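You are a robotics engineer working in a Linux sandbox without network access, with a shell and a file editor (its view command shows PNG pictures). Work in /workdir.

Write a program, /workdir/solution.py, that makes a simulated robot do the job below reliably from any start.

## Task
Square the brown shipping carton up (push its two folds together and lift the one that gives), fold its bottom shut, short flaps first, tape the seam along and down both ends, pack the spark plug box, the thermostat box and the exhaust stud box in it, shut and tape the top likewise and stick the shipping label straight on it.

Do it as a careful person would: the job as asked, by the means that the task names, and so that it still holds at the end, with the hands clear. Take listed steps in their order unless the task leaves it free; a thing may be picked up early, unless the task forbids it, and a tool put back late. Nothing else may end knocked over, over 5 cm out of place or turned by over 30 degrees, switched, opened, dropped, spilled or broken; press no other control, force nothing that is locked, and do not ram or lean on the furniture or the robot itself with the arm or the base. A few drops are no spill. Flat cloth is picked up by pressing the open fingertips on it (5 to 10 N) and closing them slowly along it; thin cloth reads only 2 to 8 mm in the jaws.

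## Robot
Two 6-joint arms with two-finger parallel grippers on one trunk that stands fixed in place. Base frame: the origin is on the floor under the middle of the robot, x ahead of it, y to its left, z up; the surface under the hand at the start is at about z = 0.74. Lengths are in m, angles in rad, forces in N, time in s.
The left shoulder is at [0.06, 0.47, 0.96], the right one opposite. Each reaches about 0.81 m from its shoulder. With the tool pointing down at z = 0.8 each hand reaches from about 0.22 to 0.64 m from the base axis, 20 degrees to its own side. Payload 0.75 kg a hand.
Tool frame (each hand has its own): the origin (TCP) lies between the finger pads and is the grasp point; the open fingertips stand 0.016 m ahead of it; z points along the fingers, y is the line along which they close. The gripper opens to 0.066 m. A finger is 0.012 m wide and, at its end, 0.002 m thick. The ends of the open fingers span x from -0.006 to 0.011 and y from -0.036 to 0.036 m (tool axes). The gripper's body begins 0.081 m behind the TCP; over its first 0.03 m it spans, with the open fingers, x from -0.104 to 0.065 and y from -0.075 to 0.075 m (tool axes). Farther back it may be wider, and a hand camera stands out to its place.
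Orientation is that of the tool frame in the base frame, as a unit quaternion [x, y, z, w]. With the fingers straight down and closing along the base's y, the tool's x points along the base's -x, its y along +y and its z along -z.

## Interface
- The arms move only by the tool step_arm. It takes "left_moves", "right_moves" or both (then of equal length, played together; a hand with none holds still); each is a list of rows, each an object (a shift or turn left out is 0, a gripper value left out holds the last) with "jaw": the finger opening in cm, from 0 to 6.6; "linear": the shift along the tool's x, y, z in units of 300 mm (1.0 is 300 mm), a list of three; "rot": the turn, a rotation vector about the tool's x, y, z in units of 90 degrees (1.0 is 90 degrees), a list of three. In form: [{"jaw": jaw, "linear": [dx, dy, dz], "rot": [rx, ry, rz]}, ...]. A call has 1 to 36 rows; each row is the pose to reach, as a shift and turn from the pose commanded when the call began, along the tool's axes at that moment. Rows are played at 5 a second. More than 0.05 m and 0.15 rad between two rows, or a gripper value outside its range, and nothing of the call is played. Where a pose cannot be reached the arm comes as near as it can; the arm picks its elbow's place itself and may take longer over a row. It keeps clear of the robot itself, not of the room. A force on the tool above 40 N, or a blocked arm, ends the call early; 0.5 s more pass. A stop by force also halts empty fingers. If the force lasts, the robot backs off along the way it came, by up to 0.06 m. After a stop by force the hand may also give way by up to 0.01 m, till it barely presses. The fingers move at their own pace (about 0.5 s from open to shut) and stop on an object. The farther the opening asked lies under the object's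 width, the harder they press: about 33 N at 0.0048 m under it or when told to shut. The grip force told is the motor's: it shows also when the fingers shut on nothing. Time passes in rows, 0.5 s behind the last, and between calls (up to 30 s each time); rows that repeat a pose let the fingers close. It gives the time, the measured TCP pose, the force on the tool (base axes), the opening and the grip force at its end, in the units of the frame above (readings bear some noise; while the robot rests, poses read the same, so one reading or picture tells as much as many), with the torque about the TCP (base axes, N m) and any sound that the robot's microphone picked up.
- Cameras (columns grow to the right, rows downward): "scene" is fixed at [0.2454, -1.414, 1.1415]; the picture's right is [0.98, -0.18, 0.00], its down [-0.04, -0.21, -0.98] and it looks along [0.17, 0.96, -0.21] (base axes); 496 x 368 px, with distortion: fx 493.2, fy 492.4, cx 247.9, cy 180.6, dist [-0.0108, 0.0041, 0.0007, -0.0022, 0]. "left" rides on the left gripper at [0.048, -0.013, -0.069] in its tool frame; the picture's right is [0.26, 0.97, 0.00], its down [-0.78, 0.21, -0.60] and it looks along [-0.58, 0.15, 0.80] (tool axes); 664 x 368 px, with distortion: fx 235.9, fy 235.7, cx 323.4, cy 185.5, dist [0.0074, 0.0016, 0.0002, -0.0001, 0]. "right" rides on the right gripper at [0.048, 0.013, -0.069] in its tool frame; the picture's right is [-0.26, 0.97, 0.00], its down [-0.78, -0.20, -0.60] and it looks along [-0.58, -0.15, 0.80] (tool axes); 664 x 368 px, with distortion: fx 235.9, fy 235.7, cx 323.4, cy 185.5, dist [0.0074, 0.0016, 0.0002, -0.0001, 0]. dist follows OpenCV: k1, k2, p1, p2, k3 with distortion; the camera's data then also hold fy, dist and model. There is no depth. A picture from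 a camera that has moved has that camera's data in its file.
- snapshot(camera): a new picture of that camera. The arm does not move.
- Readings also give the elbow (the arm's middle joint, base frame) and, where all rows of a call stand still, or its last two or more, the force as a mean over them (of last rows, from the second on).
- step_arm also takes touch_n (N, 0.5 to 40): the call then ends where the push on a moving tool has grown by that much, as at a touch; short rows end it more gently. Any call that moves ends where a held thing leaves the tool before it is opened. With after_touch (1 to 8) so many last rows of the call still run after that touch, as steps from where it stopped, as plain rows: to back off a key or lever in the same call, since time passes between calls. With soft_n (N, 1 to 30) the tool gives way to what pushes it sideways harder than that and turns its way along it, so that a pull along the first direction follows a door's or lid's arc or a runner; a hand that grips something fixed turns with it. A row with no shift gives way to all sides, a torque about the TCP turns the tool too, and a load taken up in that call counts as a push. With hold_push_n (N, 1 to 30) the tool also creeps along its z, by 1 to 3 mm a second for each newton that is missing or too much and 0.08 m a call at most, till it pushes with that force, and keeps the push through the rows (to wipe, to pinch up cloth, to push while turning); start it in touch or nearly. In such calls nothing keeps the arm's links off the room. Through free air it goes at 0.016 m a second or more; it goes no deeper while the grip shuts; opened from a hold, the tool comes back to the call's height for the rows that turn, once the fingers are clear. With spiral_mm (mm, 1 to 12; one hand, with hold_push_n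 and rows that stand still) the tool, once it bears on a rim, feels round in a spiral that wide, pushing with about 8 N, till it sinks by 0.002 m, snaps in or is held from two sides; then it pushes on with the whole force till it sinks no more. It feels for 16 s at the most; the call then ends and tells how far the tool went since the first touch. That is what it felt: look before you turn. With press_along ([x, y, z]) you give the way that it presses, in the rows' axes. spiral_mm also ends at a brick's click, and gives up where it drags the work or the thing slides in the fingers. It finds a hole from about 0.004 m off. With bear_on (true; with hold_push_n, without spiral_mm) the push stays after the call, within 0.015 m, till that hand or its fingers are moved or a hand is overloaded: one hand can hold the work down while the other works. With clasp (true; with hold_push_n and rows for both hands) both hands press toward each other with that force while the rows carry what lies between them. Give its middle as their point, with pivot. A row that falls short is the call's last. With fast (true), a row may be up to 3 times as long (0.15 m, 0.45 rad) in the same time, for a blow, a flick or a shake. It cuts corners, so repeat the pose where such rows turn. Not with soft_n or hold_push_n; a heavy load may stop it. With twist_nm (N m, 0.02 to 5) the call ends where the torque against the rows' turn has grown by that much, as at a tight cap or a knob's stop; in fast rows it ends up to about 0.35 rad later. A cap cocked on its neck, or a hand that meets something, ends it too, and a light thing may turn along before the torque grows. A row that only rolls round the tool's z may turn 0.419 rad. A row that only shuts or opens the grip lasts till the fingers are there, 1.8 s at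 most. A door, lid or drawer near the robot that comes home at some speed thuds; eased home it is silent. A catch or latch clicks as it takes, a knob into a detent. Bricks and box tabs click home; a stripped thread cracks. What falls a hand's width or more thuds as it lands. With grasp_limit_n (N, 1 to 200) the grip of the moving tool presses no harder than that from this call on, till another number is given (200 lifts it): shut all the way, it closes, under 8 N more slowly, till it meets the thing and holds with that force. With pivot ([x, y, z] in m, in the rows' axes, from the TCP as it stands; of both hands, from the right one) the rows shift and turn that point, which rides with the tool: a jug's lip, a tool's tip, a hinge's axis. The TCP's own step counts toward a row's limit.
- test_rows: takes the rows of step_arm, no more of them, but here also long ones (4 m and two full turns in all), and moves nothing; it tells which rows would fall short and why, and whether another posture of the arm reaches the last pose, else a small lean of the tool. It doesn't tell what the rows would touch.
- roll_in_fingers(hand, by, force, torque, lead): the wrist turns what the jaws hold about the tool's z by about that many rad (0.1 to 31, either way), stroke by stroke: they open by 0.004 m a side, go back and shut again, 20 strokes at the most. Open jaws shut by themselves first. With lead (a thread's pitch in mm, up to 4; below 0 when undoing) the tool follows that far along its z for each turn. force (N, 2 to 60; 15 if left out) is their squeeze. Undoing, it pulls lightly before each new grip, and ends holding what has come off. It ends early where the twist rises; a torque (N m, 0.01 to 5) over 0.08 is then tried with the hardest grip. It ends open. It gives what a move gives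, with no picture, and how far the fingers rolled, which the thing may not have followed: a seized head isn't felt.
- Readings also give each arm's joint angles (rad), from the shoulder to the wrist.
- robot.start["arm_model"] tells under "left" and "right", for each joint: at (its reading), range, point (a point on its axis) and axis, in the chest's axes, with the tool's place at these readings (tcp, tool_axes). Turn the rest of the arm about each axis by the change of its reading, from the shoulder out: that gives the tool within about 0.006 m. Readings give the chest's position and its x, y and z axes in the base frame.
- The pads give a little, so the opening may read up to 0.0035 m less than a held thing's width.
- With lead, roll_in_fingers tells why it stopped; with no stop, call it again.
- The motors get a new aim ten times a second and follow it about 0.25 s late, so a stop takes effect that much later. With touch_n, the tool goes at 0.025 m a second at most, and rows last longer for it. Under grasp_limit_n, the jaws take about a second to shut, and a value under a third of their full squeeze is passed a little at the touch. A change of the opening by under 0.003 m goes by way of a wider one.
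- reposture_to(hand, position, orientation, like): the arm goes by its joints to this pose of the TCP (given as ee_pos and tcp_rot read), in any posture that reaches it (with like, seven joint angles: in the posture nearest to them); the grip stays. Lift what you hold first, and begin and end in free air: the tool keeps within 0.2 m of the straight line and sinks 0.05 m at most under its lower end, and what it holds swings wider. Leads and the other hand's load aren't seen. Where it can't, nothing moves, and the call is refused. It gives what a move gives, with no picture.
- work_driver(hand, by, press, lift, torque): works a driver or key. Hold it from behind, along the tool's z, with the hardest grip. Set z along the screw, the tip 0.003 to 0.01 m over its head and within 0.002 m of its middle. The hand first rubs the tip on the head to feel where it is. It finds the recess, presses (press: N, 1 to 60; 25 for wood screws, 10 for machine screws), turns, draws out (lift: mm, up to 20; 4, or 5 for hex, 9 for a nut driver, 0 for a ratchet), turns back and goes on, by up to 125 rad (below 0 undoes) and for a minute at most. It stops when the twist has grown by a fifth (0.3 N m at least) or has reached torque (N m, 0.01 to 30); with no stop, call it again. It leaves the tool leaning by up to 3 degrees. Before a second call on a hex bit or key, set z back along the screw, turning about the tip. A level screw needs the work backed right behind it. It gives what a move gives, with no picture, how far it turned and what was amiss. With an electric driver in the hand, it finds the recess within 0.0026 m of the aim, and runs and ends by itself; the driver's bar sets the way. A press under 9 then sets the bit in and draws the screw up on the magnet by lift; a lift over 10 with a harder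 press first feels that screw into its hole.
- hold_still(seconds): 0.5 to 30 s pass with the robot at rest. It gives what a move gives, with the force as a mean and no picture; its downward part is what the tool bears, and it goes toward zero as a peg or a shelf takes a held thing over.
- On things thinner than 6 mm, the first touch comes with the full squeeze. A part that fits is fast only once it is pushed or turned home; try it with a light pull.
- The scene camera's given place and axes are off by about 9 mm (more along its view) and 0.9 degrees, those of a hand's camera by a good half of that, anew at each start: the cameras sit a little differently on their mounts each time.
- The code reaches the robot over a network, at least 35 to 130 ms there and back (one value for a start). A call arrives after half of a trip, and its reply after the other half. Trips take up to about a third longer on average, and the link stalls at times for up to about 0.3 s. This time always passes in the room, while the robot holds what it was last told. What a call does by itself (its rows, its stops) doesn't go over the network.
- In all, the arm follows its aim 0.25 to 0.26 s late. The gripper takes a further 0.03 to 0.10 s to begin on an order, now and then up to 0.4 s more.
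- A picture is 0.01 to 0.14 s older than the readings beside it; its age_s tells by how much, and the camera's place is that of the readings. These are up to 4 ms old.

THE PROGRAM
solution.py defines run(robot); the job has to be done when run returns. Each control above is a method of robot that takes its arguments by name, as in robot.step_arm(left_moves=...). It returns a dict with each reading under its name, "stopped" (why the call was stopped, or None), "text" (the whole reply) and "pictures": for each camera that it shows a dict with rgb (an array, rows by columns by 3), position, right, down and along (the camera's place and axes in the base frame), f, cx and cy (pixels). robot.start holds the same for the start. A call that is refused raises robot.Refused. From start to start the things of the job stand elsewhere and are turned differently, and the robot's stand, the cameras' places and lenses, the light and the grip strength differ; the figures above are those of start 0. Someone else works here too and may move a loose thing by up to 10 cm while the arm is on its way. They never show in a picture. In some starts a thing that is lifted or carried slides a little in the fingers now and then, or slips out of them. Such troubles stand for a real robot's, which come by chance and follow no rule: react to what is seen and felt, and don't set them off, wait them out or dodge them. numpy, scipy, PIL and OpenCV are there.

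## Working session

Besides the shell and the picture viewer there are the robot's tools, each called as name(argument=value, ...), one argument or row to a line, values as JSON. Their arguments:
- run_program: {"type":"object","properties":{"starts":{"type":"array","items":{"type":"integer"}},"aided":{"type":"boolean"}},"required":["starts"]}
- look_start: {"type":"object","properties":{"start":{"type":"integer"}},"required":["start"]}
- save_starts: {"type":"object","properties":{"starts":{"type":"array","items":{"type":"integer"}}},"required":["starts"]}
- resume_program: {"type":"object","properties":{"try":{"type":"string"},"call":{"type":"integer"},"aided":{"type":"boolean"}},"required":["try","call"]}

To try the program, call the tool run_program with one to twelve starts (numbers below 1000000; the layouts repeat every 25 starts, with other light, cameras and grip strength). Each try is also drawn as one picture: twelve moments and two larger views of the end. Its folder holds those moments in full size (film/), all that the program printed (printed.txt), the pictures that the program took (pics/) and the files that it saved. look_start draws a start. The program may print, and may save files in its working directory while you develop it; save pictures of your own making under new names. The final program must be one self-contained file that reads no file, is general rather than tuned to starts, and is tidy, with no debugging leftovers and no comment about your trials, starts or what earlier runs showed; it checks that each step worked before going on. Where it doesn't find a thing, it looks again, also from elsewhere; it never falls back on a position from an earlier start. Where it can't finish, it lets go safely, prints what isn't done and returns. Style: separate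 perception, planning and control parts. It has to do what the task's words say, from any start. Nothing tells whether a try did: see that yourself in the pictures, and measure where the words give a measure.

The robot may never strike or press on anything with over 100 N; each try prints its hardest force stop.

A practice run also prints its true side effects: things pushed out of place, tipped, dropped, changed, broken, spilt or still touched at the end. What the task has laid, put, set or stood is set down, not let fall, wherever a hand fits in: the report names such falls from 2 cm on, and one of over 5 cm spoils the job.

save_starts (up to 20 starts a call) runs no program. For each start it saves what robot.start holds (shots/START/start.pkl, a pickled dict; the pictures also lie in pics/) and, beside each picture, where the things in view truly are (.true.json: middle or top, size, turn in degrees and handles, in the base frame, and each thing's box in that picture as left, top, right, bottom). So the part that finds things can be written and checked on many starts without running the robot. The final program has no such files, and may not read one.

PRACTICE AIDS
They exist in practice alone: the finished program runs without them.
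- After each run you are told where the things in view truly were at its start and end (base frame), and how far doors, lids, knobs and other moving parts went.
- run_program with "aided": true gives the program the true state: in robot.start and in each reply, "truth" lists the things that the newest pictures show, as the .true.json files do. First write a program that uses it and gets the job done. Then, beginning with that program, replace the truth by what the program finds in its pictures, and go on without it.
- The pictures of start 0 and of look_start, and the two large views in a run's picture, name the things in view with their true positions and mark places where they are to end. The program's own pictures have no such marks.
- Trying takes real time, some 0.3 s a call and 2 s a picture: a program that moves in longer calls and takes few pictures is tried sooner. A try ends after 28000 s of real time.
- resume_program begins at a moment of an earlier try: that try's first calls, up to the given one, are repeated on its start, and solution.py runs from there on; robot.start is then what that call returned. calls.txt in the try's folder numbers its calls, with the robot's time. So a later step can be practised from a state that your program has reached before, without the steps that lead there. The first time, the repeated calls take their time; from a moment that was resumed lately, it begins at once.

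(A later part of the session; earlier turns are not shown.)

```bash
cd /workdir; grep -H -E "left the tool|lost its hold|thud" runs/*/out.txt | cut -c1-200; ls runs | tail -45 | tr '\n' ' '; grep -h "left the tool" runs/061*/calls.txt | cut -c1-300; head -3 runs/061*/calls.txt | cut -c1-200
```

```text
runs/039_start14/out.txt:[300 480s] !! heard thud
runs/039_start14/out.txt:[300 480s] !! stopped in row 10 (left hand) the held thing left the tool; the commanded pose is now the measured one
runs/039_start14/out.txt: Blocked('stopped in row 10 (left hand): the held thing left the tool; the commanded pose is now the measured one')
runs/046_start12/out.txt:[135 259s] !! stopped in row 5 (left hand) the held thing left the tool; the commanded pose is now the measured one
runs/046_start12/out.txt:[135 259s] TROUBLE stopped in row 5 (left hand): the held thing left the tool; the commanded pose is now the measured one play:1949<grip:1982<stand_up:2334
runs/046_start13/out.txt:[113 198s] !! stopped in row 5 (left hand) the held thing left the tool; the commanded pose is now the measured one
runs/046_start13/out.txt:[113 198s] TROUBLE stopped in row 5 (left hand): the held thing left the tool; the commanded pose is now the measured one play:1949<grip:1982<stand_up:2334
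runs/046_start16/out.txt:[122 233s] !! stopped in row 5 (left hand) the held thing left the tool; the commanded pose is now the measured one
runs/046_start16/out.txt:[122 233s] TROUBLE stopped in row 5 (left hand): the held thing left the tool; the commanded pose is now the measured one play:1949<grip:1982<stand_up:2334
runs/046_start17/out.txt:[122 220s] !! stopped in row 5 (left hand) the held thing left the tool; the commanded pose is now the measured one
runs/046_start17/out.txt:[122 220s] TROUBLE stopped in row 5 (left hand): the held thing left the tool; the commanded pose is now the measured one play:1949<grip:1982<stand_up:2334
runs/046_start18/out.txt:[115 201s] !! stopped in row 5 (left hand) the held thing left the tool; the commanded pose is now the measured one
runs/046_start18/out.txt:[115 201s] TROUBLE stopped in row 5 (left hand): the held thing left the tool; the commanded pose is now the measured one play:1949<grip:1982<stand_up:2334
runs/046_start20/out.txt:[142 254s] !! stopped in row 5 (left hand) the held thing left the tool; the commanded pose is now the measured one
runs/046_start20/out.txt:[142 254s] TROUBLE stopped in row 5 (left hand): the held thing left the tool; the commanded pose is now the measured one play:1949<grip:1982<stand_up:2334
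runs/046_start21/out.txt:[139 263s] !! stopped in row 5 (left hand) the held thing left the tool; the commanded pose is now the measured one
runs/046_start21/out.txt:[139 263s] TROUBLE stopped in row 5 (left hand): the held thing left the tool; the commanded pose is now the measured one play:1949<grip:1982<stand_up:2334
runs/047_start13/out.txt:[43 76s] !! stopped in row 5 (left hand) the held thing left the tool; the commanded pose is now the measured one
runs/047_start13/out.txt:[43 76s] TROUBLE the left hand has lost its hold play:1973<move:1977<take:2292<clear_table:2274<place_flat_carton:2308<square_up:2331
runs/047_start15/out.txt:[125 234s] !! stopped in row 5 (left hand) the held thing left the tool; the commanded pose is now the measured one
runs/047_start19/out.txt:[151 255s] !! stopped in row 5 (left hand) the held thing left the tool; the commanded pose is now the measured one
runs/047_start2/out.txt:[116 195s] !! stopped in row 4 (left hand) the held thing left the tool; the commanded pose is now the measured one
runs/049_start0/out.txt:[121 217s] !! stopped in row 4 (left hand) the held thing left the tool; the commanded pose is now the measured one
runs/049_start0/out.txt:[227 415s] !! stopped in row 29 (right hand) the held thing left the tool; the commanded pose is now the measured one
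runs/049_start0/out.txt:[227 415s] TROUBLE Blocked('the right hand has lost its hold') play:2081<move:2085<travel:2089<go:2147<begin:2151<set_gun_down:2731<return_gun:2720<put_back:2428
runs/049_start0/out.txt:[318 585s] !! stopped in row 6 (right hand) the held thing left the tool; the commanded pose is now the measured one
runs/049_start0/out.txt:[318 585s] TROUBLE Blocked('the right hand has lost its hold') play:2081<move:2085<set_gun_down:2732<return_gun:2720<put_back:2428
runs/049_start0/out.txt:[320 588s] Traceback play:2081<move:2085<set_gun_down:2732<return_gun:2720<put_back:2428<insist:2406 Blocked('the right hand has lost its hold')
runs/049_start13/out.txt:[62 113s] !! stopped in row 5 (left hand) the held thing left the tool; the commanded pose is now the measured one
runs/049_start13/out.txt:[62 113s] TROUBLE Blocked('the left hand has lost its hold') play:2081<move:2085<take:2476<clear_table:2458<place_flat_carton:2498<square_up:2522
runs/049_start15/out.txt:[126 242s] !! stopped in row 4 (right hand) the held thing left the tool; the commanded pose is now the measured one
runs/049_start15/out.txt:[244 464s] TROUBLE Blocked('the right hand has lost its hold') play:2081<move:2085<travel:2089<go:2147<begin:2151<set_gun_down:2731<return_gun:2720<put_back:2428
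runs/049_start15/out.txt:[245 465s] !! stopped in row 3 (right hand) the held thing left the tool; the commanded pose is now the measured one
runs/049_start15/out.txt:[247 468s] Traceback play:2081<move:2085<travel:2089<go:2147<begin:2151<set_gun_down:2731<return_gun:2720<put_back:2428<insist:2406 Blocked('the right hand has lost its hold')
runs/049_start19/out.txt:[136 250s] !! stopped in row 5 (left hand) the held thing left the tool; the commanded pose is now the measured one
runs/055_start26/out.txt:[170 335s] !! stopped in row 5 (right hand) the held thing left the tool; the commanded pose is now the measured one
runs/055_start28/out.txt:[150 279s] !! stopped in row 5 (left hand) the held thing left the tool; the commanded pose is now the measured one
runs/056_start25/out.txt:[148 258s] !! stopped in row 4 (left hand) the held thing left the tool; the commanded pose is now the measured one
runs/056_start25/out.txt:[334 615s] !! stopped in row 3 (left hand) the held thing left the tool; the commanded pose is now the measured one
runs/056_start25/out.txt:[334 615s] TROUBLE Blocked('the left hand has lost its hold') play:2099<move:2103<travel:2107<go:2160<put_in:2711<pack:2697
runs/056_start27/out.txt:[116 217s] !! stopped in row 5 (left hand) the held thing left the tool; the commanded pose is now the measured one
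runs/060_start29/out.txt:[163 316s] !! stopped in row 5 (right hand) the held thing left the tool; the commanded pose is now the measured one
runs/060_start30/out.txt:[117 214s] !! stopped in row 5 (left hand) the held thing left the tool; the commanded pose is now the measured one
runs/061_start27/out.txt:[280 543s] !! heard thud
runs/061_start27/out.txt:[280 543s] !! stopped in row 19 (right hand) the held thing left the tool; the commanded pose is now the measured one
runs/061_start27/out.txt:[280 543s] TROUBLE Blocked('the right hand has lost its hold') play:2109<move:2113<travel:2117<go:2170<lay_strip:2743<tape_seam:2736<guarded:3094
043_start3 043_start4 043_start5 043_start6 043_start7 043_start8 043_start9 044_start10 045_start22 046_start12 046_start13 046_start14 046_start15 046_start16 046_start17 046_start18 046_start19 046_start20 046_start21 046_start22 046_start23 047_start13 047_start15 047_start19 047_start2 048_start19 049_start0 049_start13 049_start15 049_start19 050_start19 051_start19 052_start19 053_start19 054_start19 055_start26 055_start28 056_start25 056_start27 057_start27 058_start27 059_start27 060_start29 060_start30 061_start27 1 3.2 s step_arm
2 3.2 s snapshot
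3 3.3 s snapshot
```

View /workdir/runs/061_start27/film.png

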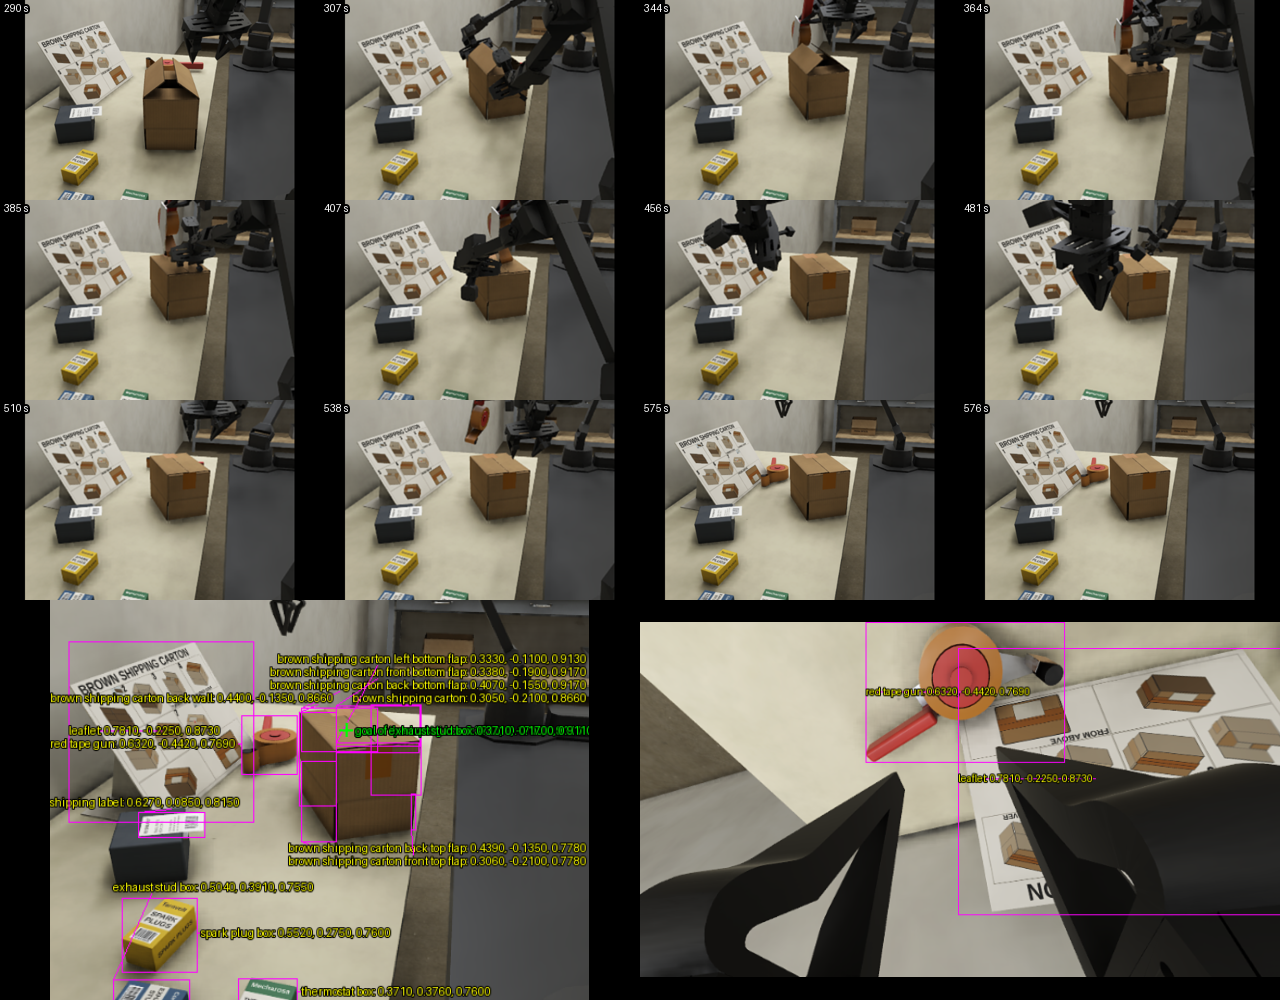

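```bash
cd /workdir; cat src/f_world.py src/h_plan.py src/j_grasp.py; sed -n 1,50p src/k_moves.py; cat src/b_kin.py
```

```text
class World:
    """What is known of the things on the table. The tape gun is not listed while held, nor a box once packed."""

    def __init__(self):
        self.table = self.leaflet = self.feeder = self.gun = self.carton = self.carried = None
        self.goods = {}

    @property
    def furniture(self):
        return ROBOT_STAND + [FEEDER.at(self.feeder), LABEL.at(self.feeder)] + ([self.leaflet] if self.leaflet else [])

    @property
    def fixtures(self):
        """The things that are to stay where they are."""
        return self.furniture + ([GUN.at(self.gun)] if self.gun else [])

    @property
    def things(self):
        return self.fixtures + list(self.goods.values())

    def obstacles(self, but=None, carton=None):
        if not self.carton:
            return ROBOT_STAND + UNSEEN
        goods = [box for name, box in self.goods.items() if box is not but and name != self.carried]
        return [TABLE_TOP, *self.fixtures, *(carton or self.carton).panels(), *goods]

# =============================================================================
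# Planning
# =============================================================================

def pointing(azimuth, dip, roll=0.0):
    """Tool axes with z along azimuth and dip; at roll 0 the camera is on the lower or near side."""
    return rot_z(azimuth) @ rot_y(np.pi / 2 + dip) @ rot_z(roll)


def tips_at(point, R):
    """The tool pose that has the middle between the fingertips at a point."""
    return Pose(point - R @ FINGERTIP, R)


def rest_pose(chain):
    return Pose(chain.shoulder + vec(0.27, -0.04 * chain.side, 0.1), pointing(-0.2 * chain.side, 85 * DEG))


def viewpoint(chain, target, distance, R):
    """The tool pose with these axes from which the camera sees the target just past the fingertips."""
    sight = R @ unit((-0.3, 0.1 * chain.side, 0.95))
    return Pose(target - distance * sight - R @ CAMERA_MOUNT[chain.name].p, R)


def plan_view(arm, target, distance, obstacles, azimuth=None, dip=68 * DEG):
    """A tool pose with room to spare that sees the target from about this far, by default from the arm's own side."""
    azimuth = heading(target - arm.chain.shoulder) if azimuth is None else azimuth
    changes = product((0, 0.25, -0.25, 0.5, -0.5, 0.9, -0.9), (0, 0.17, -0.17, 0.35, -0.35), (0, 0.6, -0.6), (0, 0.04, -0.04, 0.09))
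    for turn, tilt, roll, back in sorted(changes, key=lambda change: np.abs(change) @ (1, 1.3, 1.5, 7)):
        pose = viewpoint(arm.chain, target, distance + back, pointing(azimuth + turn, dip + tilt, roll))
        if room(arm, [pose], obstacles, least_ease=2 * DEG) > 0.04:
            return pose
    raise Failure(f"the {arm.name} hand cannot look at {np.round(target, 2)}")


def calibration_poses(chain, target, count):
    """Reachable views of the target whose joint angles differ as much as they can, in a short order."""
    toward = heading(target - chain.shoulder)
    options = []
    for turn in (-0.6, -0.3, 0, 0.3, 0.6):
        for dip in vec(55, 70, 85, 100, 115) * DEG:
            for roll in (-2.4, -1.6, -0.8, 0, 0.8, 1.6, 2.4):
                for distance in (0.27, 0.37):
                    pose = viewpoint(chain, target, distance, pointing(toward + turn, dip, roll))
                    q = chain.solve(pose)
                    steep = (pose @ chain.mount()).p[2] - target[2] > 0.7 * distance
                    if (q is not None and steep and 0.4 < q[4] < 1.9 and abs(q[3]) < 1.2 and q[2] > 0.6
                            and pose.p[2] > TABLE + 0.17 and 0.25 < pose.p[0] < 0.5):
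                        options.append((q * vec(2, 2, 2, 1.5, 1.5, 0.6), pose))
    chosen = options[:1]
    while options and len(chosen) < count:
        chosen.append(max(options, key=lambda o: min(np.linalg.norm(o[0] - c[0]) for c in chosen)))
    return [pose for _, pose in sorted(chosen, key=lambda o: o[0][5])]


# =============================================================================
# Planning: taking and setting down the goods
# =============================================================================

GRIP_DEPTH, HOVER = 0.02, 0.055
# Where the goods go, in the order of packing: along and across the carton, and their turn.
PACKING = {"spark plug box": (0, -0.038, 90 * DEG), "exhaust stud box": (0.041, 0.031, 0),
           "thermostat box": (-0.025, 0.032, 0)}


def room(arm, poses, obstacles, jaw=JAW_OPEN, least_ease=-5 * DEG):
    """The arm's smallest gap to the obstacles at these tool poses; -1 if it cannot take them with ease."""
    ease, bend = arm.chain.best_bend(poses, arm.bend)
    if ease < least_ease:
        return -1.0
    return min(arm_spheres(arm, arm.chain.solve(pose, bend), jaw).gaps(obstacles).min() for pose in poses)


class Grasp:
    """A way to take a box across its x axis. The tool may tilt and shift along the box, and may meet it
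    askew or leaning, in which case the closing jaws turn the box their way."""

    def __init__(self, arm, box, half_turn, tilt, shift, askew, lean):
        self.arm, self.box, self.tilt, self.way = arm, box, tilt, (half_turn, tilt, shift, askew, lean)
        point = vec(0, shift * box.size[1], max(0, box.size[2] / 2 - GRIP_DEPTH))
        R = pointing(np.pi / 2 + half_turn, np.pi / 2 - tilt)
        self.hold = tips_at(point, R)
        self.pose = box.pose @ tips_at(point - 0.009 * np.tan(lean) * EX, rot_z(askew) @ rot_y(lean) @ R)

    def adapted(self, box):
        """The same grasp on the box as it is seen now, or None if that is not about where it was."""
        turn = wrap(box.pose.yaw - self.box.pose.yaw, np.pi)
        if (box.size != self.box.size).any() or max(np.linalg.norm(box.pose.p - self.box.pose.p), 0.08 * abs(turn)) > 0.014:
            return None
        return Grasp(self.arm, Block(Pose(box.pose.p, rot_z(turn) @ self.box.pose.R), box.size), *self.way)


def grasps(arms, box, obstacles, plain=False):
    """The grasps that the arms have room for, plainest first."""
    tilts = vec(0, 10, -10, 20, -20, 27, -27, 34, -34, 42, -42, 50, -50) * DEG
    ways = (product(tilts[:5], [0], [0], [0]) if plain else
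            product(tilts, (0, 0.25, -0.25), vec(0, 12, -12, 25, -25) * DEG, vec(0, 10, -10, 20, -20) * DEG))
    for tilt, shift, askew, lean in sorted(ways, key=lambda way: np.abs(way) @ (1, 2, 2, 3)):
        width = box.size[0] / np.cos(askew) / np.cos(lean) + 0.012 * abs(askew) + 0.018 * abs(lean)
        for arm, half_turn in product(arms, (0, np.pi)) if width < JAW_OPEN - 0.0059 else ():
            grasp = Grasp(arm, box, half_turn, tilt, shift, askew, lean)
            if room(arm, [grasp.pose + HOVER * EZ, grasp.pose], obstacles) > 0.007:
                yield grasp


def plan_packing(arms, box, name, carton, obstacles):
    """The grasp and the tool's pose in the carton that leave the hand most room, or None."""
    along, across, turn = PACKING[name]
    options, panels = [], carton.panels()
    for grasp in grasps(arms, box, obstacles, plain=True):
        for half_turn in (0, np.pi):
            foot = carton.pose @ Pose((along, across, -SHORT_CREASE), rot_z(turn + half_turn))
            for lean in np.arange(-20, 21, 5) * DEG:
                low_edge = Pose(EX * np.sign(lean) * box.size[0] / 2)
                pose = foot @ low_edge @ Pose(R=rot_y(lean)) @ Pose(EZ * box.size[2] / 2 - low_edge.p) @ grasp.hold
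                gap = room(grasp.arm, [pose + 0.1 * EZ, pose + 0.05 * EZ, pose], panels, box.size[0] + 0.008)
                if gap > -0.002:
                    options.append((min(gap, 0.015) - 0.03 * abs(lean) - 0.005 * abs(grasp.tilt), grasp, pose))
    return max(options, key=lambda option: option[0])[1:] if options else None


# =============================================================================
# Planning: manoeuvres
# =============================================================================

SHUT = 0.002
SPRUNG_BACK = 72 * DEG


def between(x, xs, *columns):
    """Each column's value at x."""
    return [np.interp(x, xs, column) for column in columns]


class Manoeuvre:
    """The plan of one step. ways holds each working arm's key poses and jaws its opening; cartons lists the
    shapes that the carton takes meanwhile."""
    cartons = ()

    def __init__(self, ways, jaws):
        self.ways, self.jaws = ways, jaws

    @cached_property
    def postures(self):
        """For each arm, its ease and the wrist's bend."""
        return {arm: arm.chain.best_bend(way) for arm, way in self.ways.items()}

    @cached_property
    def volume(self):
        """The room that hands and carton take."""
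        hands = [hand_spheres(self.jaws[arm]).at(pose).rows for arm, way in self.ways.items() for pose in way]
        rows = np.vstack(hands + [panel.spheres.rows for carton in self.cartons for panel in carton.panels()])
        return Spheres(rows)

    def merit(self, fixtures, at_least=-1.0):
        """1 or more if it is within easy reach and well clear of the fixtures; below 0 it is cramped."""
        ease = min(ease for ease, _ in self.postures.values()) / (10 * DEG)
        return ease if ease <= at_least else min(ease, (self.volume.gaps(fixtures).min() - 0.008) / 0.015)


class Shove:
    """A push on an edge of the flat carton, along an azimuth of its frame. Off the middle it also turns the carton."""
    GYRATION = 0.11

    def __init__(self, azimuth, aside, distance):
        self.azimuth, self.distance = azimuth, distance
        along, across, half = direction(azimuth), direction(azimuth + np.pi / 2), vec(FLAT_HALF, LONG_CREASE + FLAP, 0)
        offset = aside * (abs(across @ half) - 0.047) + 1e-6
        self.point = offset * across - along * half

# =============================================================================
# Kinematics
# =============================================================================

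UPPER_ARM, FOREARM, HAND = vec(0.0596, 0, 0.3), 0.3, 0.2
JOINT_MARGIN = 0.13
FINGERTIP = vec(0.003, 0, 0.016)
JAW_OPEN = 0.066
CAMERA_MOUNT = {"left": Pose((0.048, -0.013, -0.0695), rot((-0.5439, -0.418, 1.264))),
                "right": Pose((0.048, 0.013, -0.0703), rot((-0.448, -0.5821, 1.7595)))}


def six(values):
    """The robot lists seven joints, of which the third is fixed."""
    return np.delete(np.array(values, float), 2, axis=0)


class Chain:
    """One arm's geometry, with the errors of its six joint readings, of its camera's mount and of its foot."""

    def __init__(self, name, start):
        model = start["arm_model"][name]
        self.name = name
        self.side = 1.0 if name == "left" else -1.0
        self.mirror = np.diag([1.0, -self.side, 1.0])
        self.shoulder = np.round(np.add(model["point"][1], start["chest position"]), 3)
        self.low, self.high = (six(model["range"]) + [JOINT_MARGIN, -JOINT_MARGIN]).T
        self.errors = np.zeros(15)
        self.white = None

    def links(self, q):
        """Elbow, wrist and tool pose at these joint angles."""
        R = rot_z(q[0]) @ rot_y(q[1])
        elbow = R @ UPPER_ARM
        R = R @ rot_y(q[2] - np.pi / 2)
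        wrist = elbow + R[:, 0] * FOREARM
        R = R @ rot_x(q[3]) @ rot_y(q[4]) @ rot_x(q[5]) @ rot_y(np.pi / 2)
        m, s = self.mirror, self.shoulder + self.errors[12:]
        return m @ elbow + s, m @ wrist + s, Pose(m @ (wrist + R[:, 2] * HAND) + s, m @ R @ m)

    def tool(self, q):
        return self.links(q)[2]

    def solve(self, pose, bend=1):
        """Joint angles for a tool pose with the wrist bent this way (1 or -1), or None."""
        R = self.mirror @ pose.R @ self.mirror
        w = self.mirror @ (pose.p - self.shoulder - self.errors[12:]) - R[:, 2] * HAND
        out, upper = np.hypot(w[0], w[1]), np.linalg.norm(UPPER_ARM)
        span = np.hypot(out, w[2])
        if not 0.1 < span < upper + FOREARM - 0.004:
            return None
        rise = np.arctan2(w[2], out) + np.arccos((upper**2 + span**2 - FOREARM**2) / (2 * upper * span))
        dip = np.arctan2(upper * np.sin(rise) - w[2], out - upper * np.cos(rise))
        lean = np.arctan2(UPPER_ARM[2], UPPER_ARM[0]) - rise
        W = (rot_z(heading(w)) @ rot_y(dip)).T @ R @ rot_y(-np.pi / 2)
        q = vec(heading(w), lean, dip + np.pi / 2 - lean, np.arctan2(bend * W[1, 0], -bend * W[2, 0]),
                bend * np.arccos(np.clip(W[0, 0], -1, 1)), np.arctan2(bend * W[0, 1], bend * W[0, 2]))
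        return q if (q > self.low).all() and (q < self.high).all() else None

    def stretched_by(self, pose):
        """Whether the elbow is so straight at this tool pose that its friction reads like a collision."""
        return np.linalg.norm(pose(-HAND * EZ) - self.shoulder) > 0.575

    def ease(self, poses, bend):
        """How far the arm stays from a stretched elbow, a straight wrist and its limits on a way through poses."""
        way = [self.solve(pose, bend) for pose in poses]
        if len(poses) > 1 and all(q is not None for q in way):
            way += [self.solve(a.toward(b, 0.5), bend) for a, b in zip(poses, poses[1:])]
            way[::2], way[1::2] = way[:len(poses)], way[len(poses):]
        if any(q is None for q in way) or np.abs(np.diff(way, axis=0)).max(initial=0) > 1.3:
            return -np.inf
        way = np.array(way)
        spare = np.minimum(way - self.low, self.high - way)
        spare[:, 3::2] *= np.minimum(1, np.abs(way[:, 4:5]))  # the straighter the wrist, the faster its two rolls turn
        return min(way[:, 2].min() - 55 * DEG, np.abs(way[:, 4]).min() - 8 * DEG, spare.min())

    def best_bend(self, poses, present=1):
        """The ease of a way through poses, and the wrist's bend that gives it."""
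        kept, other = self.ease(poses, present), self.ease(poses, -present)
        return (kept, present) if kept > min(other, 8 * DEG) - 3 * DEG else (other, -present)

    def mount(self, errors=None):
        e = self.errors if errors is None else errors
        nominal = CAMERA_MOUNT[self.name]
        return Pose(nominal.p + e[6:9], rot(e[9:12]) @ nominal.R)

    def camera(self, reading, errors=None):
        e = self.errors if errors is None else errors
        return self.tool(reading + e[:6]) @ self.mount(e) + (e - self.errors)[12:]
```

```bash
cd /workdir; cat src/i_route.py src/l_layout.py; cat dev/dry1.py
```

```text
# =============================================================================
# Planning: ways through free air
# =============================================================================

CLEARANCE = 0.03
TABLE_TOP = Block(on_table(0.5, 0, 0, -0.1), (2, 3, 0.2))
ROBOT_STAND = [Block(Pose((-0.03, 0, 0.795)), (0.4, 1.2, 0.07)),
               *(Block(Pose((0.06, y, 0.9)), (0.15, 0.15, 0.16)) for y in (-0.47, 0.47))]
# Where things may be before the table has been looked at.
UNSEEN = [Block(on_table(0.5, 0, 0, 0.05), (2, 3, 0.1)), Block(on_table(0.85, 0, 0, 0.15), (0.4, 3, 0.3))]
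JOINT_LEVER = vec(0.45, 0.45, 0.35, 0.15, 0.2, 0.1)


@lru_cache
def hand_spheres(jaw):
    """Spheres that cover the hand, in the tool frame."""
    finger = [(x, jaw / 2 + out, z, radius) for x, out, z, radius in (
        (0.003, 0, 0.012, 0.004), (0.003, 0.001, 0.001, 0.008), (0.002, 0.003, -0.014, 0.012),
        (-0.007, 0.011, -0.035, 0.011), (0.011, 0.011, -0.035, 0.011),
        (-0.015, 0.017, -0.06, 0.013), (0.015, 0.017, -0.06, 0.013))]
    rail = [(x, y, z, 0.012) for x, z in ((-0.018, -0.089), (0.018, -0.089), (-0.018, -0.103), (0.018, -0.103))
            for y in (0.011, 0.039, 0.067)]
    cameras = [(0.05, 0.012, -0.077, 0.016), (-0.09, 0.015, -0.115, 0.018)]
    half = np.array(finger + rail + cameras)
    return Spheres(half, half * vec(1, -1, 1, 1), [(-0.055, 0, -0.14, 0.02), (-0.085, 0, -0.133, 0.028)],
                   [(0, 0, z, 0.036) for z in (-0.135, -0.168, -0.2)])


def arm_spheres(arm, joints, jaw=None):
    """Spheres that cover the hand, what it holds, and the arm's two long links."""
    elbow, wrist, tool = arm.chain.links(joints)
    links = np.vstack([np.linspace(wrist, elbow, 9)[1:], np.linspace(elbow, arm.chain.shoulder, 9)[1:4]])
    hand = Spheres(hand_spheres(jaw or arm.jaw).rows, arm.load.rows)
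    return Spheres(hand.at(tool).rows, np.insert(links, 3, 0.03, axis=1))


class Route:
    """A way through sets of joint angles; calling it gives the angles at a share of the way."""

    def __init__(self, *stops):
        self.stops = np.array(stops)
        self.marks = np.cumsum([0, *np.linalg.norm(np.diff(self.stops, axis=0) * JOINT_LEVER, axis=1) + 1e-9])

    def __call__(self, share):
        return np.array([np.interp(share * self.marks[-1], self.marks, column) for column in self.stops.T])

    def shares(self):
        return np.linspace(0, 1, 3 + int(self.marks[-1] / 0.02))[1:-1]


def detours(chain, start, goal):
    """Joint angles by way of which the arm may get round things."""
    stops = []
    rest = chain.solve(rest_pose(chain))
    for q in (start, goal, (start + goal) / 2):
        tool = chain.tool(q)
        stops += [chain.solve(tool + lift * EZ - back * tool.R[:, 2], np.sign(q[4])) for lift, back in
                  ((0.05, 0), (0.12, 0), (0.22, 0), (0, 0.05), (0, 0.12), (0.08, 0.08), (0.18, 0.12))]
        stops += [q - vec(0, 0.35, 0, 0, 0, 0), q - vec(0, 0.7, -0.3, 0, 0, 0), np.concatenate([rest[:3], q[3:]])]
    stops = np.array([q for q in stops if q is not None])
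    scatter = np.random.default_rng(0).normal(size=(2,) + stops.shape) * 0.35 - vec(0, 0.15, 0, 0, 0, 0)
    stops = np.clip(np.vstack([stops, *(stops + scatter)]), chain.low, chain.high)
    outward = [chain.mirror @ (chain.links(q)[1] - chain.shoulder) @ direction(q[0]) for q in stops]
    return stops[(np.abs(stops[:, 4]) > 0.15) & (stops[:, 2] > 0.7) & (np.array(outward) > 0.1)]


def find_route(arm, goal, obstacles):
    """The shortest Route to the goal that keeps clear of the obstacles, or None."""
    ends = [(spheres, spheres.gaps(obstacles)) for spheres in (arm_spheres(arm, q) for q in (arm.joints, goal))]

    def clear(q):
        spheres = arm_spheres(arm, q)
        needed = [gaps - 0.004 + 0.12 * np.linalg.norm(spheres.centres - end.centres, axis=1).max() for end, gaps in ends]
        return (spheres.gaps(obstacles) > np.minimum(np.min(needed, 0), CLEARANCE)).all()

    def passable(*stops):
        leg = Route(*stops)
        return all(clear(leg(share)) for share in leg.shares())

    if passable(arm.joints, goal):
        return Route(arm.joints, goal)
    stops = np.array([arm.joints, goal] + [q for q in detours(arm.chain, arm.joints, goal) if clear(q)])
    cost = np.linalg.norm((stops[:, None] - stops) * JOINT_LEVER, axis=2) + 0.08
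    proven = set()
    for _ in range(1500):
        onward, legs = dijkstra(cost, indices=1, return_predecessors=True)[1], [(0, 0)]
        if onward[0] < 0:
            break
        while legs[-1][1] != 1:
            legs.append((legs[-1][1], onward[legs[-1][1]]))
        for a, b in legs[1:]:
            if (a, b) not in proven and not passable(stops[a], stops[b]):
                cost[a, b] = cost[b, a] = np.inf
                break
            proven.add((a, b))
        else:
            return Route(*[stops[b] for _, b in legs])
    return None


def plan_routes(arms, goals, obstacles):
    """Routes to the goals, {arm: joint angles}, as a list of stages in each of which the arms move together."""
    for order in (arms, arms[::-1]):
        routes, place = {}, {arm: arm.joints for arm in arms}
        for arm, other in (order, order[::-1]):
            if arm in goals:
                routes[arm] = find_route(arm, goals[arm], obstacles + [arm_spheres(other, place[other])])
                place[arm] = goals[arm]
        if all(routes.values()):
            if len(routes) == 2:
                pairs = ([arm_spheres(arm, routes[arm](share)) for arm in arms] for share in np.linspace(0.1, 0.9, 25))
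                if all(one.gaps([other])[0] > CLEARANCE for one, other in pairs):
                    return [routes]
            return [{arm: route} for arm, route in routes.items()]
    raise Failure("no free way for the arms")


# =============================================================================
# Planning: where on the table to work
# =============================================================================

def appraise(make, fixtures, at_least):
    """The least merit of the manoeuvres that a function yields, and those; it gives up below at_least."""
    merit, manoeuvres = 1.0, []
    try:
        for manoeuvre in make():
            manoeuvres.append(manoeuvre)
            merit = min(merit, manoeuvre.merit(fixtures, at_least))
            if merit <= at_least:
                break
    except Failure:
        merit = -np.inf
    return merit, manoeuvres


def choose(options, fixtures, what):
    """Of options, each a cost and a function that yields manoeuvres, the manoeuvres with the best merit less cost."""
    best, chosen = -2.5, None
    for cost, make in sorted(options, key=lambda option: option[0]):
        if 1 - cost > best:
            merit, manoeuvres = appraise(make, fixtures, best + cost)
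            if merit - cost > best:
                best, chosen = merit - cost, manoeuvres
    if not chosen:
        raise Failure(f"there is no room or reach for {what}")
    return chosen


def upright_carton(station, on_flaps):
    return Carton(station, flaps=[[0] * 4, [0 if on_flaps else np.pi / 2] * 4]).resting()


def stations(table, ideal, xs, ys, yaws):
    """Places for the carton on the table, each with a cost for being off the ideal and for a corner that overhangs."""
    for place in product(xs, ys, vec(*yaws) * DEG):
        overhang = table.distance(Block(on_table(*place), (LENGTH + 0.02, WIDTH + 0.02, 0)).corners).max()
        if overhang < 0.04:
            yield np.linalg.norm((place - ideal) * (4, 4, 1.2)) + 12 * overhang, on_table(*place)


def plan_taping_station(arms, table, fixtures):
    def work(station):
        for on_flaps in (False, True):
            carton = upright_carton(station, on_flaps).folded(np.pi / 2, np.pi / 2)
            taping = Taping(arms, carton)
            yield from (taping, taping.steadying, carrying(arms, carton, station))
    places = stations(table, vec(0.36, -0.17, -59 * DEG), np.arange(0.34, 0.45, 0.02), np.arange(-0.2, -0.15, 0.015), (-56, -59, -62, -65))
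    manoeuvres = choose([(cost, partial(work, station)) for cost, station in places], fixtures, "taping")
    return station_of(manoeuvres[0].cartons[0]), manoeuvres


def plan_folding_station(arms, table, fixtures, taping_station):
    def work(station):
        low, tall = upright_carton(station, False), upright_carton(station, True)
        yield LongFolding(arms, low.folded(np.pi / 2, Splaying.REST))
        yield Splaying(arms, low)
        yield ShortFolding(arms, low)
        yield ShortFolding(arms, Carton(tall.pose, SPRUNG_BACK))
        yield LongFolding(arms, tall.folded(np.pi / 2, 0))
        yield carrying(arms, low.folded(np.pi / 2, 0), taping_station)
        yield turning_over(arms, upright_carton(taping_station, True).folded(np.pi / 2, np.pi / 2), station)
    places = stations(table, vec(0.36, 0, -75 * DEG), np.arange(0.3, 0.45, 0.015), np.arange(-0.1, 0.05, 0.02), (-91, -83, -75, -67, -59))
    manoeuvres = choose([(cost, partial(work, station)) for cost, station in places], fixtures, "folding")
    return station_of(manoeuvres[0].carton), manoeuvres


def station_of(carton):
    return on_table(*carton.pose.p[:2], carton.pose.yaw)


def plan_standing(arms, fixtures, carton, station):
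    """A Standing that ends at the station or, where that is cramped, short of it."""
    def work(arm, goal, slant, camera_up):
        yield Standing(arm, carton, goal, slant * DEG, camera_up)
    goals = [(0, station)] + [(5 * short, on_table(*(station.p - short * EY)[:2], carton.pose.yaw)) for short in (0.04, 0.08)]
    grips = ((30, False), (20, False), (10, False), (42, False), (42, True), (30, True), (20, True))
    options = [(0.005 * abs(slant - 30) + cost, partial(work, arm, goal, slant, camera_up))
               for arm in arms for cost, goal in goals for slant, camera_up in grips]
    return choose(options, fixtures, "standing the carton up")[0]


def erecting(arms, fixtures, flat, station):
    """The manoeuvres that take the carton from where it lies flat to its station."""
    yield Squaring(arms, flat)
    yield plan_standing(arms, fixtures, Squaring.result(flat), station)


def plan_squaring_station(arms, table, fixtures, station):
    places = stations(table, vec(0.37, -0.18, -90 * DEG), (0.32, 0.335, *np.arange(0.35, 0.46, 0.02)), (-0.22, -0.2, -0.18, -0.16), (-96, -90, -84, -76))
    manoeuvres = choose([(cost, partial(erecting, arms, fixtures, flat, station)) for cost, flat in places], fixtures, "squaring")
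    return manoeuvres[0].flat, manoeuvres


def plan_sliding(arms, world, flat, goal):
    """A Shifting that takes the flat carton to the goal; where the hands cannot do that, a Sliding toward it."""
    def off(pose):
        return np.linalg.norm([*(pose.p - goal.p), 0.2 * wrap(pose.yaw - goal.yaw)])

    def spare(pose):
        sheet = Block(pose, (2 * FLAT_HALF, 2 * (LONG_CREASE + FLAP), 0.002)).spheres
        return min(0.012, sheet.gaps(world.fixtures[len(ROBOT_STAND):]).min()) - world.table.distance(pose.p - 0.06 * EX)

    def ways():
        yield from (Shifting(arms, flat, goal, dips) for dips in product((70, 58), (90, 75, 105, 60)))
        shoves = [Shove(edge * np.pi / 2, aside, distance) for edge in range(4) for aside in (-1, -0.4, 0, 0.4, 1)
                  for distance in (0.025, 0.045, 0.07, 0.1)]
        for shove in sorted(shoves, key=lambda shove: off(flat @ shove.result)):
            if spare(flat @ shove.result) > spare(flat) - 0.002:
                yield from (Sliding(arm, flat, shove, dip * DEG, roll)
                            for dip in (75, 95, 60, 112, 130) for roll in (0, np.pi) for arm in arms)
    for way in ways():
        if way.merit(world.fixtures, 0.1) > 0.1:
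            return way
    raise Failure("the flat carton cannot be brought within reach")


def slidings(arms, world, flat, goal):
    """The room that it takes to bring the flat carton to the goal, as manoeuvres."""
    for _ in range(4):
        way = plan_sliding(arms, world, flat, goal)
        swept = Manoeuvre(way.ways, way.jaws)
        swept.cartons = [lying_carton(flat.toward(way.goal, share), 2 * DEG) for share in (0.5, 1)]
        yield swept
        flat = way.goal
        if flat is goal:
            break


def plan_carrying(arms, fixtures, carton, station):
    """The usual way to carry the carton or, where that is cramped, one with the hands turned otherwise."""
    def work(tilt, *rolls):
        yield carrying(arms, carton, station, tilt, rolls)
    grips = np.array(list(product((30, 50, 20), (-20, 25, -45, 60), (20, 50, 75, -15))))
    costs = np.abs(grips - grips[0]) @ (0.02, 0.01, 0.01)
    return choose([(cost + 0.7 * (cost > 0), partial(work, *grip)) for cost, grip in zip(costs, grips)], fixtures, "carrying")[0]


def plan_turning(arms, fixtures, carton, station):
    def work(roll):
        yield turning_over(arms, carton, station, roll)
    return choose([(-0.01 * (roll + 20), partial(work, roll)) for roll in range(-20, -61, -10)], fixtures, "turning over")[0]


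def plan_labelling(arms, carton, label):
    """A Peeling and the Labelling that follows from it."""
    def work(peeling, *choice):
        yield peeling
        yield Labelling(peeling, arms[peeling.arm is arms[0]], carton, *choice)
    peelings = [Peeling(arm, label, askew * DEG, roll * np.pi / 2)
                for arm in arms for askew in (0, 12, -12, 25, -25, 38, -38) for roll in (1, -1)]
    peelings = [peeling for peeling in peelings if peeling.volume.gaps(carton.panels()).min() > 0.015]
    options = [(1.5 * abs(peeling.askew) + 0.01 * abs(dip - 60) + 0.05 * roll, partial(work, peeling, flap, turn, dip * DEG, roll))
               for peeling in peelings for flap in (1, -1) for turn in (0, np.pi) for dip in (60, 45, 80) for roll in (0, np.pi)]
    return choose(options, ROBOT_STAND, "labelling")


def plan_labelling_station(arms, world):
    """Where the carton is or, if it is in the way there, a place to which it can be carried."""
    carton, here = world.carton, station_of(world.carton)

    def work(station):
        if station is not here:
            yield carrying(arms, carton, station)
        yield from plan_labelling(arms, carton.moved(station).resting(), world.feeder @ LABEL.pose)
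    places = stations(world.table, vec(*here.p[:2], here.yaw), (0.31, 0.36), (-0.27, -0.2, 0.0, 0.08), (-60, -90))
    options = [(0, partial(work, here))] + [(0.7 + 0.3 * cost, partial(work, station)) for cost, station in places]
    first = choose(options, ROBOT_STAND, "labelling")[0]
    return station_of(first.cartons[-1]) if first.cartons else here


def parking_places(box, table, reserved, others, side):
    """Places for a box, clear of the reserved Spheres and of other things; the roomy ones to this side come first."""
    places = []
    for x, y, yaw in product(np.arange(0.22, 0.62, 0.015), np.arange(-0.1, 0.52, 0.015), np.arange(0, 180, 30) * DEG):
        if table.distance(vec(x, y, TABLE)) > 0 or reserved.distance(vec(x, y, TABLE + 0.02)) < 0.03:
            continue
        place = standing((x, y, yaw), box.size)
        if table.distance(Block(on_table(x, y, yaw), (box.size + 0.02) * (1, 1, 0)).corners).max() < 1e-6:
            spare = reserved.gaps([place])[0]
            apart = min(min(other.distance(place.edges).min(), place.distance(other.edges).min()) for other in others)
            if spare > 0.015 and apart > 0.014:
                places.append((2 * min(spare, 0.04) + min(apart, 0.035) + 0.25 * side * y - 0.1 * x, place))
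    return [place for _, place in sorted(places, key=lambda entry: -entry[0])]


def plan_parking(arms, name, world, reserved, carton):
    """A grasp and a place for a box that is in the way or cannot be packed from where it is, or None.
    Where the left hand cannot bring it straight to a good place, it is first brought within easy reach."""
    box, left = world.goods[name], arms[:1]
    obstacles = world.obstacles(box)
    others = [other for other in world.fixtures + list(world.goods.values()) if isinstance(other, Block) and other is not box]

    def packable(goal):
        return plan_packing(left, goal, name, carton, others + [TABLE_TOP] + carton.panels())

    def handy(goal):
        return any(grasps(left, goal, obstacles, plain=True))
    panels = Spheres(*(panel.spheres.rows for panel in world.carton.panels()))
    for arm, keep_clear, suits in [(arms[0], reserved, packable)] + [(arm, panels, handy) for arm in arms if not handy(box)]:
        holds = list(islice(grasps([arm], box, obstacles), 4))
        places = parking_places(box, world.table, keep_clear, others, arm.chain.side) if holds else []
        for place in places[:600:2] + places[600::5]:
            for grasp, half_turn in product(holds, (0, np.pi)):
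                goal = Block(place.pose @ Pose(R=rot_z(half_turn)), box.size)
                pose = goal.pose @ grasp.hold
                if room(arm, [pose + HOVER * EZ, pose], obstacles) > 0.007:
                    if suits(goal):
                        return grasp, goal
                    break
    return None


def plan_clearing(arms, world, manoeuvres, station):
    """The next box to move, as its name, grasp and new place, or None when all are well placed."""
    carton = upright_carton(station, False).folded(0, Splaying.REST)
    rows = np.vstack([manoeuvre.volume.rows for manoeuvre in manoeuvres])
    reserved, misplaced = Spheres(rows[rows[:, 2] - rows[:, 3] < TABLE + 0.075]), []
    spare = {name: reserved.gaps([box])[0] for name, box in world.goods.items()}
    for name, box in world.goods.items():
        plan = spare[name] > 0.006 and plan_packing(arms[:1], box, name, carton, world.obstacles(box, carton))
        if plan:
            reserved = Spheres(reserved.rows, hand_spheres(JAW_OPEN).at(plan[0].pose).rows)
        else:
            misplaced.append(name)
    for name in sorted(misplaced, key=lambda name: np.linalg.norm(world.goods[name].pose.p - arms[0].chain.shoulder)):
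        plan = plan_parking(arms, name, world, reserved, carton)
        if plan:
            return name, *plan
    if misplaced:
        raise Failure(f"there is no way to put the {misplaced[0]} aside")
    return None
exec(open('/workdir/dev/lib.py').read())
import traceback
def probe(*a):pass
def where(): return '<'.join('%s:%d'%(f.name,f.lineno) for f in traceback.extract_tb(sys.exc_info()[2])[:0:-1])
def job(s):
    global note
    out=[];note=lambda *a:out.append(' '.join(map(str,a))) if a[0]!='TAPE' else 0
    W=pickle.load(open('/workdir/worlds/%d.pkl'%s,'rb'))
    class Fake:
        Refused=RuntimeError;start=START;t=0;n=0;p=0;hops=0
        def step_arm(s,**k):
            r={k:v for k,v in START.items() if 'reach' not in k};s.t+=.6+.2*len(k.get('left_moves',[]));s.n+=1;r['stopped']=None;r['heard']='snap rip';r['left_wrist_force']=[0,0,18]
            for a in J.arms:
                r[a.name+'_joint angles']=list(np.insert(a.goal,2,0));w=0;tip=a.aim(FINGERTIP)
                r[a.name+'_ee_pos']=a.aim.p;r[a.name+'_tcp_rot']=Rotation.from_matrix(a.aim.R).as_quat()
                for b in J.world.goods.values():
                    if b.distance(tip)<0:w=b.size[0]
                if J.world.gun and GUN.at(J.world.gun).distance(tip)<.01:w=.022
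                if a.jaw==0 and 0<a.opening<.06 and not w and getattr(a,'held',0):w=a.opening
                if a.jaw==0 and not w and J.world.carton and J.world.carton.panels()[6].distance(tip)<.03 and not J.world.carton.upright:w=.003
                a.held=w if a.jaw==0 else 0
                r[a.name+'_gripper_width']=max(a.jaw,w)
            return r
        def reposture_to(s,**k):s.hops+=1;s.t+=2;return s.step_arm()
    R=Fake();J=Job(R);L=J.lookout;w=J.world
    def look(arm):J.pilot.play();R.p+=1
    J.pilot.look=look
    def survey():w.__dict__.update({k:v for k,v in W.__dict__.items()});L.calibration=Calibration([]);L.calibration.places.append(vec(*W.flat.p[:2],W.flat.yaw));L.calibration.relocate=lambda v:True
    L.survey=survey
    G=globals();G['track_carton']=lambda v,g,gun,t:(g[0],0);G['carton_has_moved']=lambda *a:False;G['gun_lies_at']=G['shows_in_carton']=lambda *a:True;G['track_gun']=lambda v,e:e;G['measure_tape']=lambda *a:[.06,.06]
    G['find_goods']=lambda name,views,table,floor=0:w.goods.get(name) if not floor else Block(w.carton.pose,GOODS[name][1]);G['find_gun']=lambda v,table:w.gun;G['find_feeder']=lambda v,table:w.feeder;G['find_label']=lambda v,expected,m:expected
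    G['flap_angle']=lambda *a:np.pi/2
    def clasp(plan,sq):
        J.pilot.move({a:plan.clasp(a,0,.012) for a in J.arms});J.pilot.move({a:plan.clasp(a,0,-.004) for a in J.arms});return -.004
    J.pilot.clasp=clasp
    exec(open('/workdir/dev/dry_patch.py').read(),{**G,**locals()})
    t0=time.time();ts=[]
    try:
        for k,(what,step) in enumerate(J.steps()):J.insist(step,1);ts.append(round(R.t))
    except Exception as e:out.append('END %d %s %r'%(k,where(),e))
    if not J.manoeuvres:return str((s,out))
    out.insert(0,'merit %.1f %s'%(min(m.merit(w.furniture) for m in J.manoeuvres),' '.join(perr(p,Pose())[:-2] for p in(J.squaring_station,J.folding_station,J.taping_station,w.carton.pose))))
    return '%d: %s calls %d pics %d hops %d cpu %d %s'%(s,ts[-1],R.n,R.p,R.hops,time.time()-t0,' '.join(out[:1]+out[1:][-1:]))
print(*pmap(job,list(map(int,sys.argv[1:])) or sorted(int(f[:-4]) for f in os.listdir('/workdir/worlds'))),sep='\n')
```

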